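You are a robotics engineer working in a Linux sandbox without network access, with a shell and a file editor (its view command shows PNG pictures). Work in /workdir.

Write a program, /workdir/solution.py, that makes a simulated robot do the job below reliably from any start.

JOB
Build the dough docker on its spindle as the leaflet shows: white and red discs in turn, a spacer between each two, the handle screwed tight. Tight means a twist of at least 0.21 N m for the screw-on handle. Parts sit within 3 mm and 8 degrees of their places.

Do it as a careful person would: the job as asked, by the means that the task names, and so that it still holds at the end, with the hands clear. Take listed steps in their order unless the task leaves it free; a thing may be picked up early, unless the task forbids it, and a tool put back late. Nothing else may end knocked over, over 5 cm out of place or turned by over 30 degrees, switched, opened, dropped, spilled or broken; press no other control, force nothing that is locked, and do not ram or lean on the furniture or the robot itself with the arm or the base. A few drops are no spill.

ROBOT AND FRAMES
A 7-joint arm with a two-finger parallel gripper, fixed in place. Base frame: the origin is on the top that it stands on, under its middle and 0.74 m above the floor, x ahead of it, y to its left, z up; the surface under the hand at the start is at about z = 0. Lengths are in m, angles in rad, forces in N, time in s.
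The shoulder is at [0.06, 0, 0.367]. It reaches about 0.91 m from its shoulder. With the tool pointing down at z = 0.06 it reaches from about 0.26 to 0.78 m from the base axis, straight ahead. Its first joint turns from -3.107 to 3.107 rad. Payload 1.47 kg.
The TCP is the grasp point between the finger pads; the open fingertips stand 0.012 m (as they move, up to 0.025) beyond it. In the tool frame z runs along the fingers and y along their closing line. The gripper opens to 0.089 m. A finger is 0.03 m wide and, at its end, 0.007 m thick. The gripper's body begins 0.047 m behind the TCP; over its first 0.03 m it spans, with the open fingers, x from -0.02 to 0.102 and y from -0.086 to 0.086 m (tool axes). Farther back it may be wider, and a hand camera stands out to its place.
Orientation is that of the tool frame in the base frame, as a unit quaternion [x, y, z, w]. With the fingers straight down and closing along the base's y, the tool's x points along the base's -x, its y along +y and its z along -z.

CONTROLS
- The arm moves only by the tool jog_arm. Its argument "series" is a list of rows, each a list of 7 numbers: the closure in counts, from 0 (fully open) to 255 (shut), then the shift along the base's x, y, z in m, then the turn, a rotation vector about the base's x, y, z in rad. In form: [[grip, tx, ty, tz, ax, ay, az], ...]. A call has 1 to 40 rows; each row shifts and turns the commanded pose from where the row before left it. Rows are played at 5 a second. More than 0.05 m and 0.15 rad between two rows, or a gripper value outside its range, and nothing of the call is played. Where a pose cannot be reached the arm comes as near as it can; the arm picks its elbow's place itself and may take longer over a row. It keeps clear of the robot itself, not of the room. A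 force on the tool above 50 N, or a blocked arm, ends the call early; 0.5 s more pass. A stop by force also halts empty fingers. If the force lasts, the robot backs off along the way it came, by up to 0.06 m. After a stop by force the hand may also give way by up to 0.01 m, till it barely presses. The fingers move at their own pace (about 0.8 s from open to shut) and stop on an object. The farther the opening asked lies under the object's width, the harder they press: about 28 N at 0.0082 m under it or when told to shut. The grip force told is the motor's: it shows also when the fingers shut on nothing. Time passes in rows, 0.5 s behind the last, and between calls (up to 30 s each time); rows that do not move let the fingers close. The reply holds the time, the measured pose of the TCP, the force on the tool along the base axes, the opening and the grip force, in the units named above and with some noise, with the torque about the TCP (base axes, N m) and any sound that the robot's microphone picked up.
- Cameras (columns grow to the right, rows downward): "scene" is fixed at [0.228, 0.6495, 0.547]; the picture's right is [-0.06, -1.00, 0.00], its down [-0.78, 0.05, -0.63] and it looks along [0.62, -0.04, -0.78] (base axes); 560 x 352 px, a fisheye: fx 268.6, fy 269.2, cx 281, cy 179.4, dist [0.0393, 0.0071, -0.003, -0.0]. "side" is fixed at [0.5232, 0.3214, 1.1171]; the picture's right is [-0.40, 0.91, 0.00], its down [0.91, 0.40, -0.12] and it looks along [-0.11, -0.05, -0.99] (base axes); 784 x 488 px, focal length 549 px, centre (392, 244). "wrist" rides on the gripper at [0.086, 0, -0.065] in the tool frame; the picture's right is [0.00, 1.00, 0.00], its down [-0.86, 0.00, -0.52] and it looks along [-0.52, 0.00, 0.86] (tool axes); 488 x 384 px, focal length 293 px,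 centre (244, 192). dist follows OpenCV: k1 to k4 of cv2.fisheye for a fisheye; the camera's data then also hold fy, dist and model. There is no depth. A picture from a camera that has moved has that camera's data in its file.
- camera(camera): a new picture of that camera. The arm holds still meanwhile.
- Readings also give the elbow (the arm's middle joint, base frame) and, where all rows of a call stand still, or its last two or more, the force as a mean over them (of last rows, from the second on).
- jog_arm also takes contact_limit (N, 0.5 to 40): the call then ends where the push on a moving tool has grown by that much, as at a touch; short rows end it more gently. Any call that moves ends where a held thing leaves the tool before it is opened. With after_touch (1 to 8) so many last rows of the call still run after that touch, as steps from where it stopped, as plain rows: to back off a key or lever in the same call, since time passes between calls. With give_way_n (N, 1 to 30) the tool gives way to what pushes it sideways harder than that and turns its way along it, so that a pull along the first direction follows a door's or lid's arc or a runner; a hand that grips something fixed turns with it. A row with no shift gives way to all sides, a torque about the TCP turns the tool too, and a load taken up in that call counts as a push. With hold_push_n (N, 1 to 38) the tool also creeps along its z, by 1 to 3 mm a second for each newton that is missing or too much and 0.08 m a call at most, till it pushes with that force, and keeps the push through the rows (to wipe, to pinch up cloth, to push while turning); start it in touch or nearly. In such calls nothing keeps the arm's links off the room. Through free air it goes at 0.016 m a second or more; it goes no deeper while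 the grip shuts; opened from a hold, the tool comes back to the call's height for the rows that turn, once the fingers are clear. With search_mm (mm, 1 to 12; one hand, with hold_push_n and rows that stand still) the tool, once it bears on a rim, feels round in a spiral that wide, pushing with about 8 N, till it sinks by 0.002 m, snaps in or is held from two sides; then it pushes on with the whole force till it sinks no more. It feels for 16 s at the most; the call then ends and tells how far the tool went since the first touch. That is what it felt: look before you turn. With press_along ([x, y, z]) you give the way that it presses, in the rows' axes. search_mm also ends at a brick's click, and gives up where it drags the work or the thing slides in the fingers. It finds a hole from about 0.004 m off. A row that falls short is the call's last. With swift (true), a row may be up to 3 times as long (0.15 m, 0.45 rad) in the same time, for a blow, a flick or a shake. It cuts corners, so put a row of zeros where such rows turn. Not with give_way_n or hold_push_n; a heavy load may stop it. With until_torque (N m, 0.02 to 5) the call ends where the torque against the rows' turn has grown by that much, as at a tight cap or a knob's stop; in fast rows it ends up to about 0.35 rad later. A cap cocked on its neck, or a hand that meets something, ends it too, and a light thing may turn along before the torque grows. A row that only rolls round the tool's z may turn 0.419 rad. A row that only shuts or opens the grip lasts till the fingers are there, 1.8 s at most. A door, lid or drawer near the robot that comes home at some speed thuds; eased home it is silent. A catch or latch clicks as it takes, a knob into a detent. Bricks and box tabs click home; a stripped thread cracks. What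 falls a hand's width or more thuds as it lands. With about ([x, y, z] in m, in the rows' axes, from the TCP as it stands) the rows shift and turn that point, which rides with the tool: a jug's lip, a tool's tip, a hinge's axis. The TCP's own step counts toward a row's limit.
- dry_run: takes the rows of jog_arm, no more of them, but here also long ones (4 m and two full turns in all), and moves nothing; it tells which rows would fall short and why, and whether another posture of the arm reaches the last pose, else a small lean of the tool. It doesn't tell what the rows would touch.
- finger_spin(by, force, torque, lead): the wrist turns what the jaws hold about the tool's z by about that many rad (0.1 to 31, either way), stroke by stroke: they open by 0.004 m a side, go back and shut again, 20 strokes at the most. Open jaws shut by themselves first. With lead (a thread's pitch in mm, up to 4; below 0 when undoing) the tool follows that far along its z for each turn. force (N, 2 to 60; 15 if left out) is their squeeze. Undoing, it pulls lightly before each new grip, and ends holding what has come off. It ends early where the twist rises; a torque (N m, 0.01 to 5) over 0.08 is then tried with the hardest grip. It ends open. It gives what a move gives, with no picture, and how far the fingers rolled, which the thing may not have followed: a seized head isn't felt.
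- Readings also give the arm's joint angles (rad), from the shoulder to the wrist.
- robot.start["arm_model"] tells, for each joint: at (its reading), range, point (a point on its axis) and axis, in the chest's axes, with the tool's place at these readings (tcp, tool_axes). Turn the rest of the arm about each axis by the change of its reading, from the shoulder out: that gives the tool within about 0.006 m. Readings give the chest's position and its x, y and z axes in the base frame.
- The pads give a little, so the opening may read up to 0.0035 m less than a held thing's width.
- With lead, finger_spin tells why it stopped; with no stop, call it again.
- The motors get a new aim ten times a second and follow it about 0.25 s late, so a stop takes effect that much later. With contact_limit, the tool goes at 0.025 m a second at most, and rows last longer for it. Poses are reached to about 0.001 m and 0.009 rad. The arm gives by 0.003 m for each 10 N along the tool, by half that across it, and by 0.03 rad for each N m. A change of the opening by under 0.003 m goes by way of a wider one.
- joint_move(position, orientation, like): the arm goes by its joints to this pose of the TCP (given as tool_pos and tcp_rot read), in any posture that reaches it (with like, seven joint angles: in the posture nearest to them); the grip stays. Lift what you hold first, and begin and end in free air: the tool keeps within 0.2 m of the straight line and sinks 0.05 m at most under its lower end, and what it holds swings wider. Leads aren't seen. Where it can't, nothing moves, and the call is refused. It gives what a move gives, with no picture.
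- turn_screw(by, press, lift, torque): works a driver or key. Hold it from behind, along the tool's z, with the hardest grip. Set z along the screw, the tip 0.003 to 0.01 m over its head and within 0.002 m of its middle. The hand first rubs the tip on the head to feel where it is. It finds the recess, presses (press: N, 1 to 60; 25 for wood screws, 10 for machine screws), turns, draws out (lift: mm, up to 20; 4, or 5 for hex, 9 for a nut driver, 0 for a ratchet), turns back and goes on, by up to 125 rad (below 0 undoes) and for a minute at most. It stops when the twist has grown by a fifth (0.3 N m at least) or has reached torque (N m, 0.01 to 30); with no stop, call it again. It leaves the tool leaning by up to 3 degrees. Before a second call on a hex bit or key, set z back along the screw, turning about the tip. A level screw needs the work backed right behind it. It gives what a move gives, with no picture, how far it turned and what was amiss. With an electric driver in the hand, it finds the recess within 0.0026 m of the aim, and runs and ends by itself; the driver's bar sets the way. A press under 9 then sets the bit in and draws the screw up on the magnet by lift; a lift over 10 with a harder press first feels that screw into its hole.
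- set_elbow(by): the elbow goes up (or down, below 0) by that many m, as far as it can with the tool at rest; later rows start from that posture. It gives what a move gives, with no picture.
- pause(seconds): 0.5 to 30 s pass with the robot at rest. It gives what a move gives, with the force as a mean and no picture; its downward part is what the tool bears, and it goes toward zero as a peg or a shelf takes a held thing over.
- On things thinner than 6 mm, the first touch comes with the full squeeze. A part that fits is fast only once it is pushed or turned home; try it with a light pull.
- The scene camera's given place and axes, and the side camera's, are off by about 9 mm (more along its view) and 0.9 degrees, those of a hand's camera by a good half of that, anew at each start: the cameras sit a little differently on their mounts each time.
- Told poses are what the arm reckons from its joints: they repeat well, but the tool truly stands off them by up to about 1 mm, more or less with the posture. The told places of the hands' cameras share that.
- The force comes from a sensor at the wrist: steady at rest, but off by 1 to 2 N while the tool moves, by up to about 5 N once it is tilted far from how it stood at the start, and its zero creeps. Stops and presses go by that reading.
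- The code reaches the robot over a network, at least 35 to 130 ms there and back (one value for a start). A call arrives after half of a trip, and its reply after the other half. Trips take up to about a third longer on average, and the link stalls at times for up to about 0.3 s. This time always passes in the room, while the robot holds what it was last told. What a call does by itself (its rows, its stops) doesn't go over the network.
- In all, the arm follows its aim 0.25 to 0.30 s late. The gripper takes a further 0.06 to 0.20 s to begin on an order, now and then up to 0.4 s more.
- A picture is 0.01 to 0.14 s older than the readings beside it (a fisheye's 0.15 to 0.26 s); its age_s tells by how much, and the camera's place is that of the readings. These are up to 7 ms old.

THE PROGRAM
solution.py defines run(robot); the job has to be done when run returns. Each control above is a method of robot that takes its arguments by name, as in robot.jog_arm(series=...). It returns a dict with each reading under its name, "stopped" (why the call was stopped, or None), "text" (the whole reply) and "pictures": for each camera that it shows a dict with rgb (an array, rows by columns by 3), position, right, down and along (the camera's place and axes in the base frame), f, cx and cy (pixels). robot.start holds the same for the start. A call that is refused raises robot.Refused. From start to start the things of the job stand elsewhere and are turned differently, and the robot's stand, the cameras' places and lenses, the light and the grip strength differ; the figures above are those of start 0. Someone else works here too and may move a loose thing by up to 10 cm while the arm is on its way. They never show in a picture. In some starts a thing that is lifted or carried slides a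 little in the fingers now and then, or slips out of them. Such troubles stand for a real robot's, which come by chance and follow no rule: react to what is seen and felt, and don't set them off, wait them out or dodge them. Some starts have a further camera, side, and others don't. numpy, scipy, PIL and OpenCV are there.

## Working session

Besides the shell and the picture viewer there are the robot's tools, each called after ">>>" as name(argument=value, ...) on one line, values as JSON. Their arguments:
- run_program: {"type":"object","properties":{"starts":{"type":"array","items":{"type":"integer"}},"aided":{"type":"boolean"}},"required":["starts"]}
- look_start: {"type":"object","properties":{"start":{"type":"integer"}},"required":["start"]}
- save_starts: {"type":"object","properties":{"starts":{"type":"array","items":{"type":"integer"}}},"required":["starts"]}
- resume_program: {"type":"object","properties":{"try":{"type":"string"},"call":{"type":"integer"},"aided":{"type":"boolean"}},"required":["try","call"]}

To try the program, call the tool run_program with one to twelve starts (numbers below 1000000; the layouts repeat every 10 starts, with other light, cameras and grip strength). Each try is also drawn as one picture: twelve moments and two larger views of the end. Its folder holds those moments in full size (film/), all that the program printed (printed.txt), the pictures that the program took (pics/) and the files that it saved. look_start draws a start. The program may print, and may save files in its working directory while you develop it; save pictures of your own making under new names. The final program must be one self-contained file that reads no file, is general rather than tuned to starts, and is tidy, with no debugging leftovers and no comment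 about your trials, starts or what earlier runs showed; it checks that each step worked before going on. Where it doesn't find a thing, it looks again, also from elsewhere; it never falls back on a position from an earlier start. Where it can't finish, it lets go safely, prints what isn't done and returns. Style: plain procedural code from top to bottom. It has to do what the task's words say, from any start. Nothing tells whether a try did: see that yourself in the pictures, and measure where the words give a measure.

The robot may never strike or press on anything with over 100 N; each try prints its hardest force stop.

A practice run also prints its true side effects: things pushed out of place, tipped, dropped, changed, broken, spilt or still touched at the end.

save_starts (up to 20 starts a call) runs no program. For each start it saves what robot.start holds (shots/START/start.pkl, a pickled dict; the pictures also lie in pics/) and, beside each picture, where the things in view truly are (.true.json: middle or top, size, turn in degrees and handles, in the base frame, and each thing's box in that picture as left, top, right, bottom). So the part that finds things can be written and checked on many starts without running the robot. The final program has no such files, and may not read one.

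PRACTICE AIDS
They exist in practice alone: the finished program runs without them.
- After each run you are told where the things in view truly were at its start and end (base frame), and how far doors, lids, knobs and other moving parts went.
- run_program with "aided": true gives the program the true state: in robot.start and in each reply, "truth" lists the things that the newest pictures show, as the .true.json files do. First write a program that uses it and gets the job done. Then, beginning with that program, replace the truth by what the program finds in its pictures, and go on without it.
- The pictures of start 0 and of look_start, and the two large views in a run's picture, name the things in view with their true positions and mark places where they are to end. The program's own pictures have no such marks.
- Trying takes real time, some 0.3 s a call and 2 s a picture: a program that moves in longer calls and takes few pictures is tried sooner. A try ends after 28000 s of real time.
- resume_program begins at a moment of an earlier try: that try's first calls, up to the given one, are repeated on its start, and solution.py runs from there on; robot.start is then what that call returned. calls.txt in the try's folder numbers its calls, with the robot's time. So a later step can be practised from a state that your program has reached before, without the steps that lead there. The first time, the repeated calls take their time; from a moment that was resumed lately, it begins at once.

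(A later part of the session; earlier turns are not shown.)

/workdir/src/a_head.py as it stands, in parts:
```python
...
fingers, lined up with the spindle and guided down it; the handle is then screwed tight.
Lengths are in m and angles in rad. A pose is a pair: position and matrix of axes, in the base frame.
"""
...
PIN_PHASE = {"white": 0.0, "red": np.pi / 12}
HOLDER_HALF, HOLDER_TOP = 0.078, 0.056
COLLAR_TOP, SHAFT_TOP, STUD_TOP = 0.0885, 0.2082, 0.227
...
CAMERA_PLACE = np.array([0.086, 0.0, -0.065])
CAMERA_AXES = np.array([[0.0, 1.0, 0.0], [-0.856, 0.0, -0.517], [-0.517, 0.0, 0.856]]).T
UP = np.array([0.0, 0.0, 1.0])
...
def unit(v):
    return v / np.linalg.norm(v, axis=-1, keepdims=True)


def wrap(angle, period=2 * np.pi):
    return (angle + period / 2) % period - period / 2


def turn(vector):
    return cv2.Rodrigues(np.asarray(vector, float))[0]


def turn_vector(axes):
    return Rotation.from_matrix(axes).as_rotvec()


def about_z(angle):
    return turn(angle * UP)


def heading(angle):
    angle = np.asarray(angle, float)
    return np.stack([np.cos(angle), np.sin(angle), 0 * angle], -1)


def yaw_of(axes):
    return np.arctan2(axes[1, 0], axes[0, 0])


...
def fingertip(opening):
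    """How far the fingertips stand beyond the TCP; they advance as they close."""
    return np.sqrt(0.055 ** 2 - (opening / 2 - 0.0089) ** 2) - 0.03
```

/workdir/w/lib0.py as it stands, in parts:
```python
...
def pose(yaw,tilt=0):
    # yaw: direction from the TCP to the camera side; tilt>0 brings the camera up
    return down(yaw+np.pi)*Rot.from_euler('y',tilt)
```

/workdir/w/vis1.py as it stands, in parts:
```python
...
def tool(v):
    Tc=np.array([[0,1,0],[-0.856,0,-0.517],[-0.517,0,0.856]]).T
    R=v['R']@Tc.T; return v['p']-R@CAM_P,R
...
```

View /workdir/w/a.png

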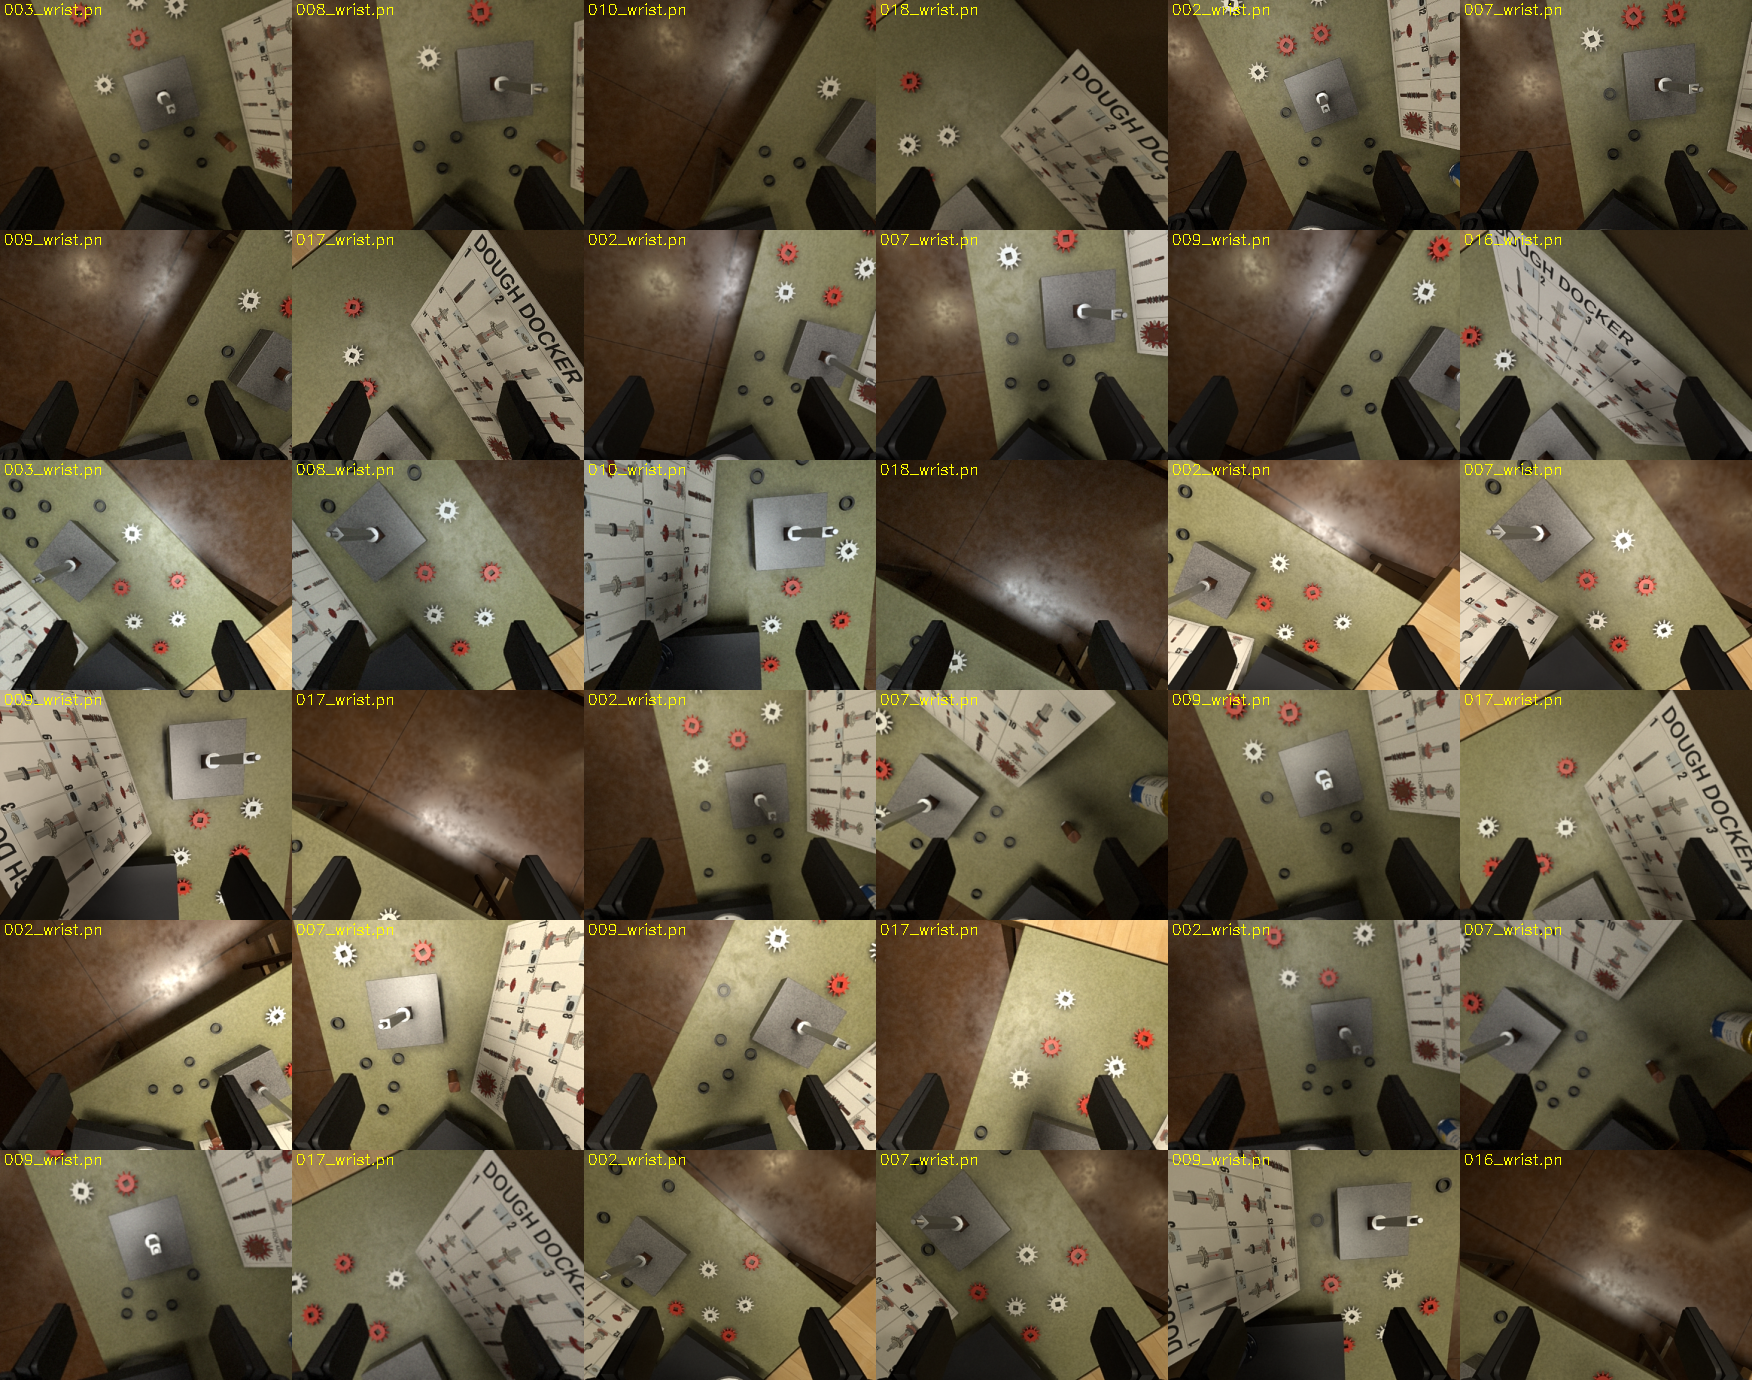

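```bash
cd /workdir; cat > src/c_see.py <<'E'


# ---------------------------------------------------------------- pictures

def view_of(picture, opening, mount):
    u, _, vt = np.linalg.svd(np.c_[picture["right"], picture["down"], picture["along"]])
    view = Record(told=(np.array(picture["position"], float), u @ vt), f=picture["f"],
                  centre=np.array([picture["cx"], picture["cy"]]) - 0.5,
                  image=cv2.GaussianBlur(picture["rgb"].astype(np.float32), (0, 0), 0.6))
    axes = view.told[1] @ CAMERA_AXES.T
    view.tool = view.told[0] - axes @ CAMERA_PLACE, axes
    view.tones = np.log(view.image + 10)
    place_camera(view, mount)
    view.clear = np.zeros(view.image.shape[:2], np.float32)
    view.clear[3:-3, 3:-3] = 1
    tip = fingertip(opening)
    for side in (-1, 1):
        finger = np.array([[x, side * (opening / 2 + y), z] for x in (-0.016, 0.017)
                           for y, z in ((0, tip), (0.008, tip), (0, tip - 0.065), (0.035, tip - 0.065))])
        corners = project(view, view.tool[0] + finger @ axes.T)
        cv2.fillConvexPoly(view.clear, cv2.convexHull(corners.round().astype(np.int32)), 0)
    return view


def place_camera(view, mount):
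    p, axes = view.told
    view.eye, view.axes = p + axes @ mount[:3], axes @ turn(mount[3:])


def project(view, points):
    q = (points - view.eye) @ view.axes
    return view.centre + view.f * q[..., :2] / np.maximum(q[..., 2:], 1e-3)


def sample(image, pixels, method=cv2.INTER_LINEAR):
    """The image's values at the pixels, and zero outside it."""
    grid = np.clip(pixels, -9, 9999).reshape(len(pixels), -1, 2).astype(np.float32)
    return cv2.remap(image, grid, None, method).reshape(pixels.shape[:-1] + image.shape[2:])


def plan_of(view, z, cell):
    """The pixels of a level grid at height z over what the view shows nearby, and the grid's points."""
    rows, columns = view.clear.shape
    corners = np.array([[0, 0], [columns, 0], [0, rows], [columns, rows]])
    rays = unit(np.c_[(corners - view.centre) / view.f, np.ones(4)] @ view.axes.T)
    ends = view.eye[:2] + rays[:, :2] * view.eye[2] / np.maximum(-rays[:, 2:], 0.3)
    low = np.clip(np.minimum(ends.min(0), view.eye[:2]), view.eye[:2] - 0.5, None)
    high = np.clip(np.maximum(ends.max(0), view.eye[:2]), None, view.eye[:2] + 0.5)
    x, y = np.meshgrid(np.arange(low[0], high[0], cell), np.arange(low[1], high[1], cell))
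    points = np.dstack([x, y, 0 * x + z])
    return project(view, points), points


def smoothed(view, cell):
    return cv2.GaussianBlur(view.tones, (0, 0), max(0.4 * cell * view.f / view.eye[2], 0.3))


def stencil(radius, cell):
    """The offsets of a square filter's cells, as complex numbers."""
    steps = np.arange(-int(radius / cell), int(radius / cell) + 1) * cell
    return steps[None] + 1j * steps[:, None]


def filtered(plan, kernel):
    return cv2.filter2D(plan, -1, kernel.astype(np.float32), borderType=cv2.BORDER_CONSTANT)


def edge_field(view, pixels, cell):
    """Per grid cell, the direction across its edge as a doubled angle; faint edges count for little."""
    plan = sample(smoothed(view, cell), pixels)
    gx, gy = cv2.Sobel(plan, -1, 1, 0) / 8, cv2.Sobel(plan, -1, 0, 1) / 8
    weight = cv2.erode(sample(view.clear, pixels), None, iterations=2) / ((gx ** 2 + gy ** 2).sum(2) + 0.003)
    return (gx ** 2 - gy ** 2).sum(2) * weight, (2 * gx * gy).sum(2) * weight


def match_edges(field, weight, normal):
    kernel = weight / weight.sum() * unit_complex(normal) ** 2
    return filtered(field[0], kernel.real) + filtered(field[1], kernel.imag)


def unit_complex(z):
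    return z / np.maximum(abs(z), 1e-9)


def peaks(score, least, most=12):
    rows, columns = np.nonzero((score > least) & (score == cv2.dilate(score, np.ones((15, 15)))))
    return sorted(zip(rows, columns), key=lambda at: -score[at])[:most]


# ---------------------------------------------------------------- outlines of the things

def circle(radius, z, count):
    normals = heading((np.arange(count) + 0.5) * 2 * np.pi / count)
    return radius * normals + z * UP, np.cross(UP, normals), normals


def square(half, z, count, share):
    normals = np.repeat(heading(np.arange(4) * np.pi / 2), count, 0)
    tangents = np.cross(UP, normals)
    along = np.tile(np.linspace(-share, share, count), 4)[:, None]
    return half * (normals + along * tangents) + z * UP, tangents, normals


def upright(foot, low, high, count):
    return foot + np.linspace(low, high, count)[:, None] * UP, np.tile(UP, (count, 1))


def seen_through(points, eye, z, radius):
    """Whether the sight lines to the points cross height z within the radius of the axis."""
    crossing = points + (z - points[:, 2:]) / (eye[2] - points[:, 2:]) * (eye - points)
    return np.hypot(crossing[:, 0], crossing[:, 1]) < radius


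def behind_post(points, eye, radius, top):
    way = eye - points
    share = -np.sum(points[:, :2] * way[:, :2], 1) / np.sum(way[:, :2] ** 2, 1)
    nearest = points + np.clip(share, 0, 1)[:, None] * way
    return (np.hypot(nearest[:, 0], nearest[:, 1]) < radius) & (nearest[:, 2] < top + radius)


def disc_outline(eye, phase):
    pieces = [(*circle(0.0189, 0.0055, 48)[:2], True), (*square(0.00715, 0.0055, 7, 0.7)[:2], True)]
    pins = heading(phase + np.arange(12) * np.pi / 6)
    across = unit(np.cross(pins, eye - 0.025 * pins))
    edges = [(pins * r + side * across * (0.0019 - 0.15 * (r - 0.0245)), pins - 0.15 * side * across)
             for r in (0.0225, 0.0245, 0.0265) for side in (-1, 1)] + [(0.029 * pins, across)]
    return pieces + [(points, tangents, ~seen_through(points, eye, 0.006, 0.0208)) for points, tangents in edges]


def spacer_outline(eye):
    outer, inner = circle(0.0158, -0.0049, 48), circle(0.0105, -0.0049, 36)
    return [(*circle(0.0158, 0.0049, 48)[:2], True), (*circle(0.0105, 0.0049, 36)[:2], True),
            (*outer[:2], np.sum(outer[2] * unit(eye - outer[0]), 1) > 0.12),
            (*inner[:2], seen_through(inner[0], eye, 0.0049, 0.0098))]


def handle_outline(eye):
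    half, corner, top = 0.0125, 0.0036, 0.0375
    toward = unit(eye * [1, 1, 0])
    flats, arcs, flange = square(half, top, 6, 0.65), circle(corner, top, 12), circle(0.015, -0.0335, 36)
    pieces = [(*flats[:2], flats[2] @ toward < 0.2), (*flange[:2], flange[2] @ toward > 0.3),
              (arcs[0] + np.sign(arcs[2]) * (half - corner), arcs[1], arcs[2] @ toward < 0.2)]
    for side in (-1, 1):
        normal = about_z(side * np.arccos(min(0.014 / np.hypot(eye[0], eye[1]), 1))) @ toward
        pieces.append((*upright(np.sign(normal) * (half - corner) + corner * normal, -0.026, 0.032, 16), True))
    return pieces


def spindle_outline(eye, stack_top):
    half, toward = 0.0068, unit(eye * [1, 1, 0])
    bare = stack_top <= COLLAR_TOP
    shoulder, collar, holder = square(half, SHAFT_TOP, 6, 0.7), circle(0.0149, COLLAR_TOP, 36), square(0.077, 0.0557, 14, 0.9)
    tip = circle(0.003, STUD_TOP, 16)
    pieces = [(*shoulder[:2], ~behind_post(shoulder[0], eye, 0.005, STUD_TOP) & (stack_top < SHAFT_TOP)),
              (*collar[:2], ~behind_post(collar[0], eye, 0.011, STUD_TOP) & bare),
              (*holder[:2], ~behind_post(holder[0], eye, 0.016 if bare else 0.031, STUD_TOP if bare else stack_top)),
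              (*tip[:2], tip[2] @ toward < -0.3)]
    for x in (-half, half):
        for y in (-half, half):
            points, tangents = upright(np.array([x, y, 0]), 0.095, 0.2, 22)
            outermost = (x * eye[0] > half ** 2) != (y * eye[1] > half ** 2)
            pieces.append((points, tangents, outermost & (points[:, 2] > stack_top + 0.003)))
    return pieces + [(*upright(side * 0.0039 * np.cross(UP, toward), 0.216, 0.223, 6), True) for side in (-1, 1)]


def outline(thing, eye):
    """Points on the edges that the eye can see, and their tangents, in the base frame."""
    p, axes = thing.pose
    local = (eye - p) @ axes
    if thing.kind == "spindle":
        pieces = spindle_outline(local, thing.stack_top)
    elif thing.kind == "handle":
        pieces = handle_outline(local)
    elif thing.kind == "spacer":
        pieces = spacer_outline(local)
    else:
        pieces = disc_outline(local, PIN_PHASE[thing.kind])
    visible = np.concatenate([np.broadcast_to(shown, len(points)) for points, _, shown in pieces])
    points, tangents = (np.vstack([piece[i] for piece in pieces])[visible] for i in (0, 1))
    return p + points @ axes.T, tangents @ axes.T


# ---------------------------------------------------------------- fitting outlines to pictures

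def match_outline(view, thing, reach):
    """Looks for an edge within `reach` pixels of each outline point.

    Gives the points, how far each is off its edge in pixels, that offset's gradient in space, and the edges' clarity.
    """
    points, tangents = outline(thing, view.eye)
    pixels = project(view, points)
    along = unit(project(view, points + 1e-4 * tangents) - pixels + 1e-12)
    across = along @ [[0, 1], [-1, 0]]
    steps = np.arange(-reach - 1.5, reach + 1.6, 0.5)
    grid = pixels[:, None, None] + steps[:, None, None] * across[:, None, None] + np.c_[-1:2] * along[:, None, None]
    profile = sample(view.image, grid, cv2.INTER_CUBIC).mean(2)
    slope, steps = np.linalg.norm(profile[:, 2:] - profile[:, :-2], axis=2), steps[2:-2]
    before, here, after = slope[:, :-2], slope[:, 1:-1], slope[:, 2:]
    merit = here * (here >= before) * (here > after) * np.exp(-0.5 * (steps / reach) ** 2)
    best = np.arange(len(points)), merit.argmax(1)
    bend = np.minimum(before[best] - 2 * here[best] + after[best], -1e-6)
    offset = np.clip(-steps[best[1]] - 0.25 * (before[best] - after[best]) / bend, -reach - 1, reach + 1)
    clarity = np.minimum(here[best] / (4 + 0.12 * profile.mean((1, 2))), 1) * (merit[best] > 0)
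    q = (points - view.eye) @ view.axes
    depth = np.maximum(q[:, 2:], 1e-3)
    gradient = view.f / depth * np.c_[across, -np.sum(across * q[:, :2], 1, keepdims=True) / depth] @ view.axes.T
    shown = sample(view.clear, grid[:, [0, -1], 1]).min(1) > 0.9
    return Record(points=points[shown], offset=offset[shown], gradient=gradient[shown], clarity=clarity[shown],
                  share=shown.mean())


def edge_weights(match, offset, reach):
    return match.clarity ** 2 / (1 + (offset / (0.3 * reach)) ** 2) / 0.7 ** 2


def levers(match, pivot):
    """How the offsets change as the outline shifts, and turns about the pivot."""
    return np.c_[match.gradient, np.cross(match.points - pivot, match.gradient)]


def fit(view, thing, spread, reaches=(4, 3, 2, 1.5), frame=np.eye(3)):
    """A copy of the thing, moved onto the picture's edges. `spread` is how unsure its pose is in the given frame."""
    found = Record(**vars(thing))
    to_frame = np.kron(np.eye(2), frame.T)
    stiffness = to_frame.T @ np.diag(np.asarray(spread, float) ** -2) @ to_frame
    for reach in reaches:
        p, axes = found.pose
        match = match_outline(view, found, reach)
        slopes, step = levers(match, p), np.zeros(6)
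        drift = np.r_[p - thing.pose[0], turn_vector(axes @ thing.pose[1].T)]
        for _ in range(3):
            weighted = slopes.T * edge_weights(match, match.offset + slopes @ step, reach)
            step = -np.linalg.solve(weighted @ slopes + stiffness, weighted @ match.offset + stiffness @ drift)
        found.pose = p + step[:3], turn(step[3:]) @ axes
    agreement = match.clarity * np.exp(-((match.offset + slopes @ step) / 0.7) ** 2)
    found.score, found.share = agreement.sum() / max(len(agreement), 40), match.share
    return found
E
cat > src/d_find.py <<'E'


# ---------------------------------------------------------------- finding the things

ON_TABLE = [0.004, 0.004, 0.001, 0.002, 0.002, 0.3]


def best_fit(view, things, spread):
    return max((fit(view, thing, spread) for thing in things), key=lambda found: found.score)


def spot_holder(view, stack_top):
    """Likely poses of the spindle, from the square top of its holder."""
    cell = 0.003
    pixels, points = plan_of(view, HOLDER_TOP, cell)
    field = edge_field(view, pixels, cell)
    yaws, scores = np.arange(30) * np.pi / 60, []
    for yaw in yaws:
        at = stencil(0.115, cell) * np.exp(-1j * yaw)
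        on_edge = np.exp(-((np.maximum(abs(at.real), abs(at.imag)) - 0.077) / cell) ** 2)
        scores.append(match_edges(field, on_edge, np.where(abs(at.real) > abs(at.imag), 1, 1j) * np.exp(1j * yaw)))
    score, best = np.max(scores, 0), np.argmax(scores, 0)
    guesses = [Record(kind="spindle", pose=(points[at] * [1, 1, 0], about_z(yaws[best[at]])), stack_top=stack_top, hint=score[at])
               for at in peaks(score, 0.15, 4)]
    return [fit(view, guess, [0.004, 0.004, 0.004, 0.004, 0.004, 0.1], (5, 4, 3, 2, 1.5)) for guess in guesses]


def spot_discs(view, floor):
    """Discs lying at height `floor`, from the twelvefold beat of their pins."""
    cell = 0.00125
    pixels, points = plan_of(view, floor + 0.006, cell)
    plan = sample(smoothed(view, cell), pixels)
    at = stencil(0.03, cell)
    band = np.exp(-((abs(at) - 0.0245) / 0.003) ** 2)
    band /= band.sum()
    wave = band * unit_complex(at) ** 12
    beat = filtered(plan, wave.real) + 1j * filtered(plan, wave.imag)
    variance = filtered(plan ** 2, band) - filtered(plan, band) ** 2
    score = np.sqrt(2 * (abs(beat) ** 2).sum(2) / (np.maximum(variance, 0).sum(2) + 0.01)).astype(np.float32)
    found = []
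    for at in peaks(score * sample(view.clear, pixels), 0.25):
        hub = np.median(sample(view.tones, project(view, points[at] + circle(0.0145, 0.006, 24)[0])), 0)
        kind = "red" if hub[0] - hub[1] > 0.35 else "white"
        yaw = np.angle(beat[at][0]) / 12 - PIN_PHASE[kind]
        found.append(best_fit(view, [Record(kind=kind, pose=(points[at], about_z(yaw + i * np.pi / 6)), hint=score[at], hub=hub) for i in range(3)],
                              ON_TABLE))
    return found


def spot_spacers(view, floor):
    """Spacers lying at height `floor`, from the two circles of their top."""
    cell = 0.00125
    pixels, points = plan_of(view, floor + 0.01, cell)
    at = stencil(0.019, cell)
    rims = np.exp(-((abs(at) - 0.0158) / cell) ** 2) + np.exp(-((abs(at) - 0.0105) / cell) ** 2)
    score = match_edges(edge_field(view, pixels, cell), rims, at)
    return [fit(view, Record(kind="spacer", pose=(points[at] - 0.005 * UP, np.eye(3)), hint=score[at]), ON_TABLE)
            for at in peaks(score, 0.2)]
E
cat > w/dev.py <<'E'
import pickle,glob,sys,time,json,os
os.environ['OMP_NUM_THREADS']='1'; os.environ['OPENBLAS_NUM_THREADS']='1'
for f in sorted(glob.glob('/workdir/src/[a-y]_*.py')): exec(compile(open(f).read(),f,'exec'))
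np.set_printoptions(precision=4,suppress=True,linewidth=170)
def kind_of(t):
    return {'pin disc':'red' if t['size'][0]<0.0575 else 'white','spacer ring':'spacer','docker spindle':'spindle','screw-on handle':'handle'}.get(t['name'],t['name'])
def load(s):
    S=pickle.load(open(f'/workdir/runs/008_start{s}/survey.pkl','rb')); T={}
    for r in S:
        for t in r['truth']: T[(t['name'],tuple(t['centre']))]=t
    T=[Record(kind=kind_of(t),p=np.array(t['centre']),yaw=np.radians(t['yaw']),size=t['size']) for t in T.values()]
    return [view_of(r['pictures']['wrist'],0.0887,np.zeros(6)) for r in S],T
STARTS=[0,1,2,3,4,5,16,7,8,9]
def draw(view,things,sc=2):
    im=cv2.resize(view.image[:,:,::-1].clip(0,255).astype(np.uint8),None,fx=sc,fy=sc,interpolation=cv2.INTER_CUBIC)
    for t in things:
        for p in project(view,outline(t,view.eye)[0]): cv2.circle(im,tuple(((p+0.5)*sc-0.5).round().astype(int).tolist()),1 if sc>2 else 0,(0,255,0),-1)
    return im
E
cat > w/t1.py <<'E'
exec(open('/workdir/w/dev.py').read())
R={}
for s in STARTS:
    V,T=load(s)
    for i,v in enumerate(V):
        t0=time.time(); F=spot_holder(v,0)+spot_discs(v,0)+spot_spacers(v,0); dt=time.time()-t0
        for f in F:
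            t=min(T,key=lambda t:np.linalg.norm((t.p-f.pose[0])[:2])+(t.kind=='granite holder')); d=np.linalg.norm((t.p-f.pose[0])[:2])
            ok=d<0.015 and t.kind==f.kind
            R.setdefault((f.kind,ok),[]).append((round(float(f.score),2),round(float(f.hint),2),round(f.share,2),s,i,t.kind if d<0.03 else '',round(np.degrees(wrap(yaw_of(f.pose[1])-t.yaw,np.pi/2))) if ok and f.kind!='spacer' else 0))
print(dt)
for k in sorted(R):
    a=sorted(R[k],reverse=not k[1]); print(k,len(a),np.percentile([x[0] for x in a],[5,25,50,75,95]),np.percentile([x[1] for x in a],[5,25,50,75,95])); print('   ',[tuple(float(y) if isinstance(y,np.floating) else y for y in x) for x in a[:10]])
    if k[1]: print('   yaw wrong',sum(abs(x[-1])>5 for x in a))
E
python w/t1.py
```

```text
0.6815981864929199
('red', np.False_) 50 [0.1345 0.2    0.24   0.3075 0.421 ] [0.25 0.26 0.28 0.3  0.34]
    [(0.81, 0.33, 0.88, 3, 6, 'red', 0), (0.71, 0.33, 1.0, 1, 6, 'red', 0), (0.43, 0.34, 1.0, 2, 0, '', 0), (0.41, 0.32, 1.0, 2, 1, '', 0), (0.39, 0.34, 1.0, 0, 3, '', 0), (0.37, 0.34, 1.0, 2, 0, '', 0), (0.37, 0.29, 1.0, 0, 0, '', 0), (0.36, 0.36, 1.0, 5, 4, '', 0), (0.34, 0.25, 0.52, 0, 1, '', 0), (0.33, 0.36, 1.0, 16, 3, '', 0)]
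('red', True) 90 [0.68   0.75   0.8    0.85   0.8755] [0.34   0.41   0.52   0.61   0.6655]
    [(0.49, 0.28, 0.92, 8, 2, 'red', 7), (0.65, 0.49, 1.0, 2, 1, 'red', -1), (0.66, 0.36, 0.99, 7, 1, 'red', 1), (0.68, 0.4, 1.0, 8, 6, 'red', -2), (0.68, 0.48, 0.93, 2, 2, 'red', -1), (0.68, 0.49, 1.0, 2, 6, 'red', 0), (0.68, 0.61, 0.99, 2, 2, 'red', 0), (0.7, 0.39, 1.0, 8, 4, 'red', -1), (0.7, 0.47, 1.0, 2, 1, 'red', 0), (0.71, 0.34, 0.8, 8, 6, 'red', 0)]
   yaw wrong 1
('spacer', np.False_) 699 [0.19 0.26 0.29 0.33 0.39] [0.23  0.26  0.32  0.38  0.501]
    [(0.52, 0.41, 0.63, 7, 1, '', 0), (0.5, 0.28, 1.0, 3, 6, 'leaflet', 0), (0.45, 0.72, 1.0, 16, 6, '', 0), (0.45, 0.41, 1.0, 0, 0, '', 0), (0.44, 0.71, 1.0, 8, 6, '', 0), (0.44, 0.31, 0.97, 0, 3, '', 0), (0.44, 0.29, 1.0, 16, 2, '', 0), (0.44, 0.23, 0.8, 0, 7, '', 0), (0.43, 0.72, 1.0, 8, 6, '', 0), (0.43, 0.42, 1.0, 5, 0, 'red', 0)]
('spacer', True) 189 [0.34  0.42  0.48  0.55  0.696] [0.46 0.7  0.76 0.81 0.84]
    [(0.28, 0.82, 1.0, 3, 2, 'spacer', 0), (0.28, 0.84, 1.0, 0, 4, 'spacer', 0), (0.29, 0.25, 0.12, 2, 2, 'spacer', 0), (0.3, 0.82, 1.0, 16, 4, 'spacer', 0), (0.31, 0.82, 1.0, 4, 5, 'spacer', 0), (0.32, 0.78, 1.0, 8, 4, 'spacer', 0), (0.33, 0.72, 1.0, 4, 3, 'spacer', 0), (0.33, 0.81, 1.0, 4, 5, 'spacer', 0), (0.33, 0.81, 1.0, 8, 3, 'spacer', 0), (0.34, 0.64, 1.0, 0, 4, 'spacer', 0)]
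   yaw wrong 0
('spindle', np.False_) 259 [0.16  0.225 0.27  0.37  0.551] [0.27 0.3  0.34 0.39 0.46]
    [(0.65, 0.38, 0.2, 3, 0, '', 0), (0.65, 0.36, 0.2, 1, 0, '', 0), (0.63, 0.42, 0.17, 16, 2, '', 0), (0.62, 0.37, 0.18, 2, 0, '', 0), (0.62, 0.37, 0.17, 2, 2, '', 0), (0.62, 0.37, 0.16, 3, 2, '', 0), (0.61, 0.37, 0.17, 7, 2, '', 0), (0.61, 0.34, 0.3, 2, 0, '', 0), (0.58, 0.35, 0.16, 3, 0, '', 0), (0.58, 0.3, 0.22, 7, 7, '', 0)]
('spindle', True) 37 [0.496 0.69  0.76  0.85  0.91 ] [0.33  0.49  0.54  0.6   0.672]
    [(0.46, 0.27, 0.14, 7, 6, 'spindle', -1), (0.48, 0.46, 1.0, 1, 2, 'spindle', 0), (0.5, 0.34, 0.16, 0, 6, 'spindle', 1), (0.54, 0.33, 0.37, 9, 5, 'spindle', 0), (0.54, 0.34, 0.39, 4, 5, 'spindle', 0), (0.54, 0.49, 0.68, 8, 4, 'spindle', -1), (0.6, 0.49, 0.65, 16, 4, 'spindle', 0), (0.6, 0.52, 1.0, 8, 0, 'spindle', -1), (0.66, 0.49, 1.0, 16, 0, 'spindle', 0), (0.69, 0.52, 1.0, 5, 2, 'spindle', 0)]
   yaw wrong 0
('white', np.False_) 515 [0.14 0.16 0.18 0.21 0.27] [0.26  0.295 0.32  0.33  0.35 ]
    [(0.75, 0.73, 1.0, 1, 6, 'white', 0), (0.71, 0.62, 1.0, 1, 1, 'white', 0), (0.37, 0.33, 0.52, 0, 1, '', 0), (0.34, 0.31, 0.89, 2, 6, '', 0), (0.33, 0.29, 1.0, 8, 7, '', 0), (0.32, 0.34, 0.73, 2, 0, '', 0), (0.32, 0.31, 1.0, 4, 6, '', 0), (0.32, 0.29, 1.0, 7, 1, '', 0), (0.31, 0.32, 0.68, 0, 1, '', 0), (0.3, 0.31, 1.0, 2, 6, '', 0)]
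('white', True) 97 [0.79 0.85 0.89 0.93 0.95] [0.668 0.75  0.78  0.81  0.83 ]
    [(0.75, 0.74, 1.0, 0, 7, 'white', 1), (0.77, 0.72, 1.0, 2, 2, 'white', 0), (0.77, 0.76, 1.0, 7, 0, 'white', 0), (0.78, 0.72, 1.0, 2, 1, 'white', 0), (0.79, 0.74, 1.0, 0, 2, 'white', 1), (0.79, 0.74, 1.0, 1, 6, 'white', 0), (0.8, 0.81, 1.0, 0, 5, 'white', 1), (0.8, 0.81, 1.0, 1, 5, 'white', 0), (0.81, 0.34, 1.0, 5, 3, 'white', 0), (0.81, 0.75, 1.0, 2, 6, 'white', 0)]
   yaw wrong 0
```

```bash
cd /workdir; cat >> src/d_find.py <<'E'


def hues(tones):
    return tones[..., [0, 2]] - tones[..., 1:2]
E
cat > w/t2.py <<'E'
exec(open('/workdir/w/dev.py').read())
ims=[]
for s in STARTS:
    V,T=load(s); H=[t for t in T if t.kind=='spindle'][0]; c=H.p*[1,1,0]
    def med(P):
        o=[]
        for v in V:
            px=project(v,P); k=sample(v.clear,px)>0.9; o.append(hues(sample(smoothed(v,0.004),px))[k])
        o=np.vstack(o); return np.median(o,0),np.percentile(o,[25,75],axis=0)
    g,gs=med(c+circle(0.055,0.056,40)[0]); t,ts=med(c+circle(0.14,0,60)[0])
    hd=[x for x in T if x.kind=='handle'][0]; h,_=med(hd.p+np.linspace(-0.02,0.03,9)[:,None]*UP)
    print(s,'grey',g,'table',t-g,'iqr',(ts[1]-ts[0]),'handle',h-g)
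    for i in (0,3):
        v=V[i]; u=hues(cv2.GaussianBlur(v.tones,(0,0),1.5))-g; d=t-g
        a=u@d/(d@d); b=(u@[-d[1],d[0]])/(d@d)
        ims.append(np.dstack([np.clip(128+a*100,0,255),255*((a>0.35)&(abs(b)<0.25*a+0.1)),np.clip(128+b*100,0,255)]).astype(np.uint8)[::2,::2])
        ims.append(v.image[::2,::2,::-1].astype(np.uint8))
cv2.imwrite('w/a.png',np.vstack([np.hstack(ims[i:i+8]) for i in range(0,40,8)]))
E
python w/t2.py
```

```text
0 grey [ 0.0655 -0.0966] table [ 0.0054 -0.214 ] iqr [0.0104 0.0745] handle [ 0.3449 -0.3241]
1 grey [ 0.0705 -0.1448] table [ 0.0039 -0.1993] iqr [0.0098 0.0721] handle [ 0.4414 -0.4869]
2 grey [ 0.0453 -0.0889] table [ 0.006 -0.208] iqr [0.0112 0.0739] handle [ 0.4031 -0.3642]
3 grey [ 0.0282 -0.0383] table [ 0.001  -0.2113] iqr [0.009  0.0782] handle [ 0.381  -0.2618]
4 grey [-0.0172 -0.0167] table [ 0.0017 -0.2014] iqr [0.0124 0.0985] handle [ 0.2725 -0.114 ]
5 grey [ 0.0595 -0.0857] table [-0.0008 -0.2076] iqr [0.0085 0.0927] handle [ 0.3629 -0.4472]
16 grey [ 0.049 -0.107] table [ 0.0011 -0.2047] iqr [0.0108 0.0667] handle [ 0.2741 -0.1987]
7 grey [ 0.057  -0.1076] table [-0.0004 -0.2091] iqr [0.0085 0.0751] handle [ 0.3771 -0.4417]
8 grey [ 0.0286 -0.0558] table [ 0.0045 -0.2047] iqr [0.0119 0.0615] handle [ 0.3122 -0.3582]
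9 grey [ 0.0551 -0.1301] table [ 0.0033 -0.2135] iqr [0.0085 0.088 ] handle [ 0.3402 -0.2383]
```

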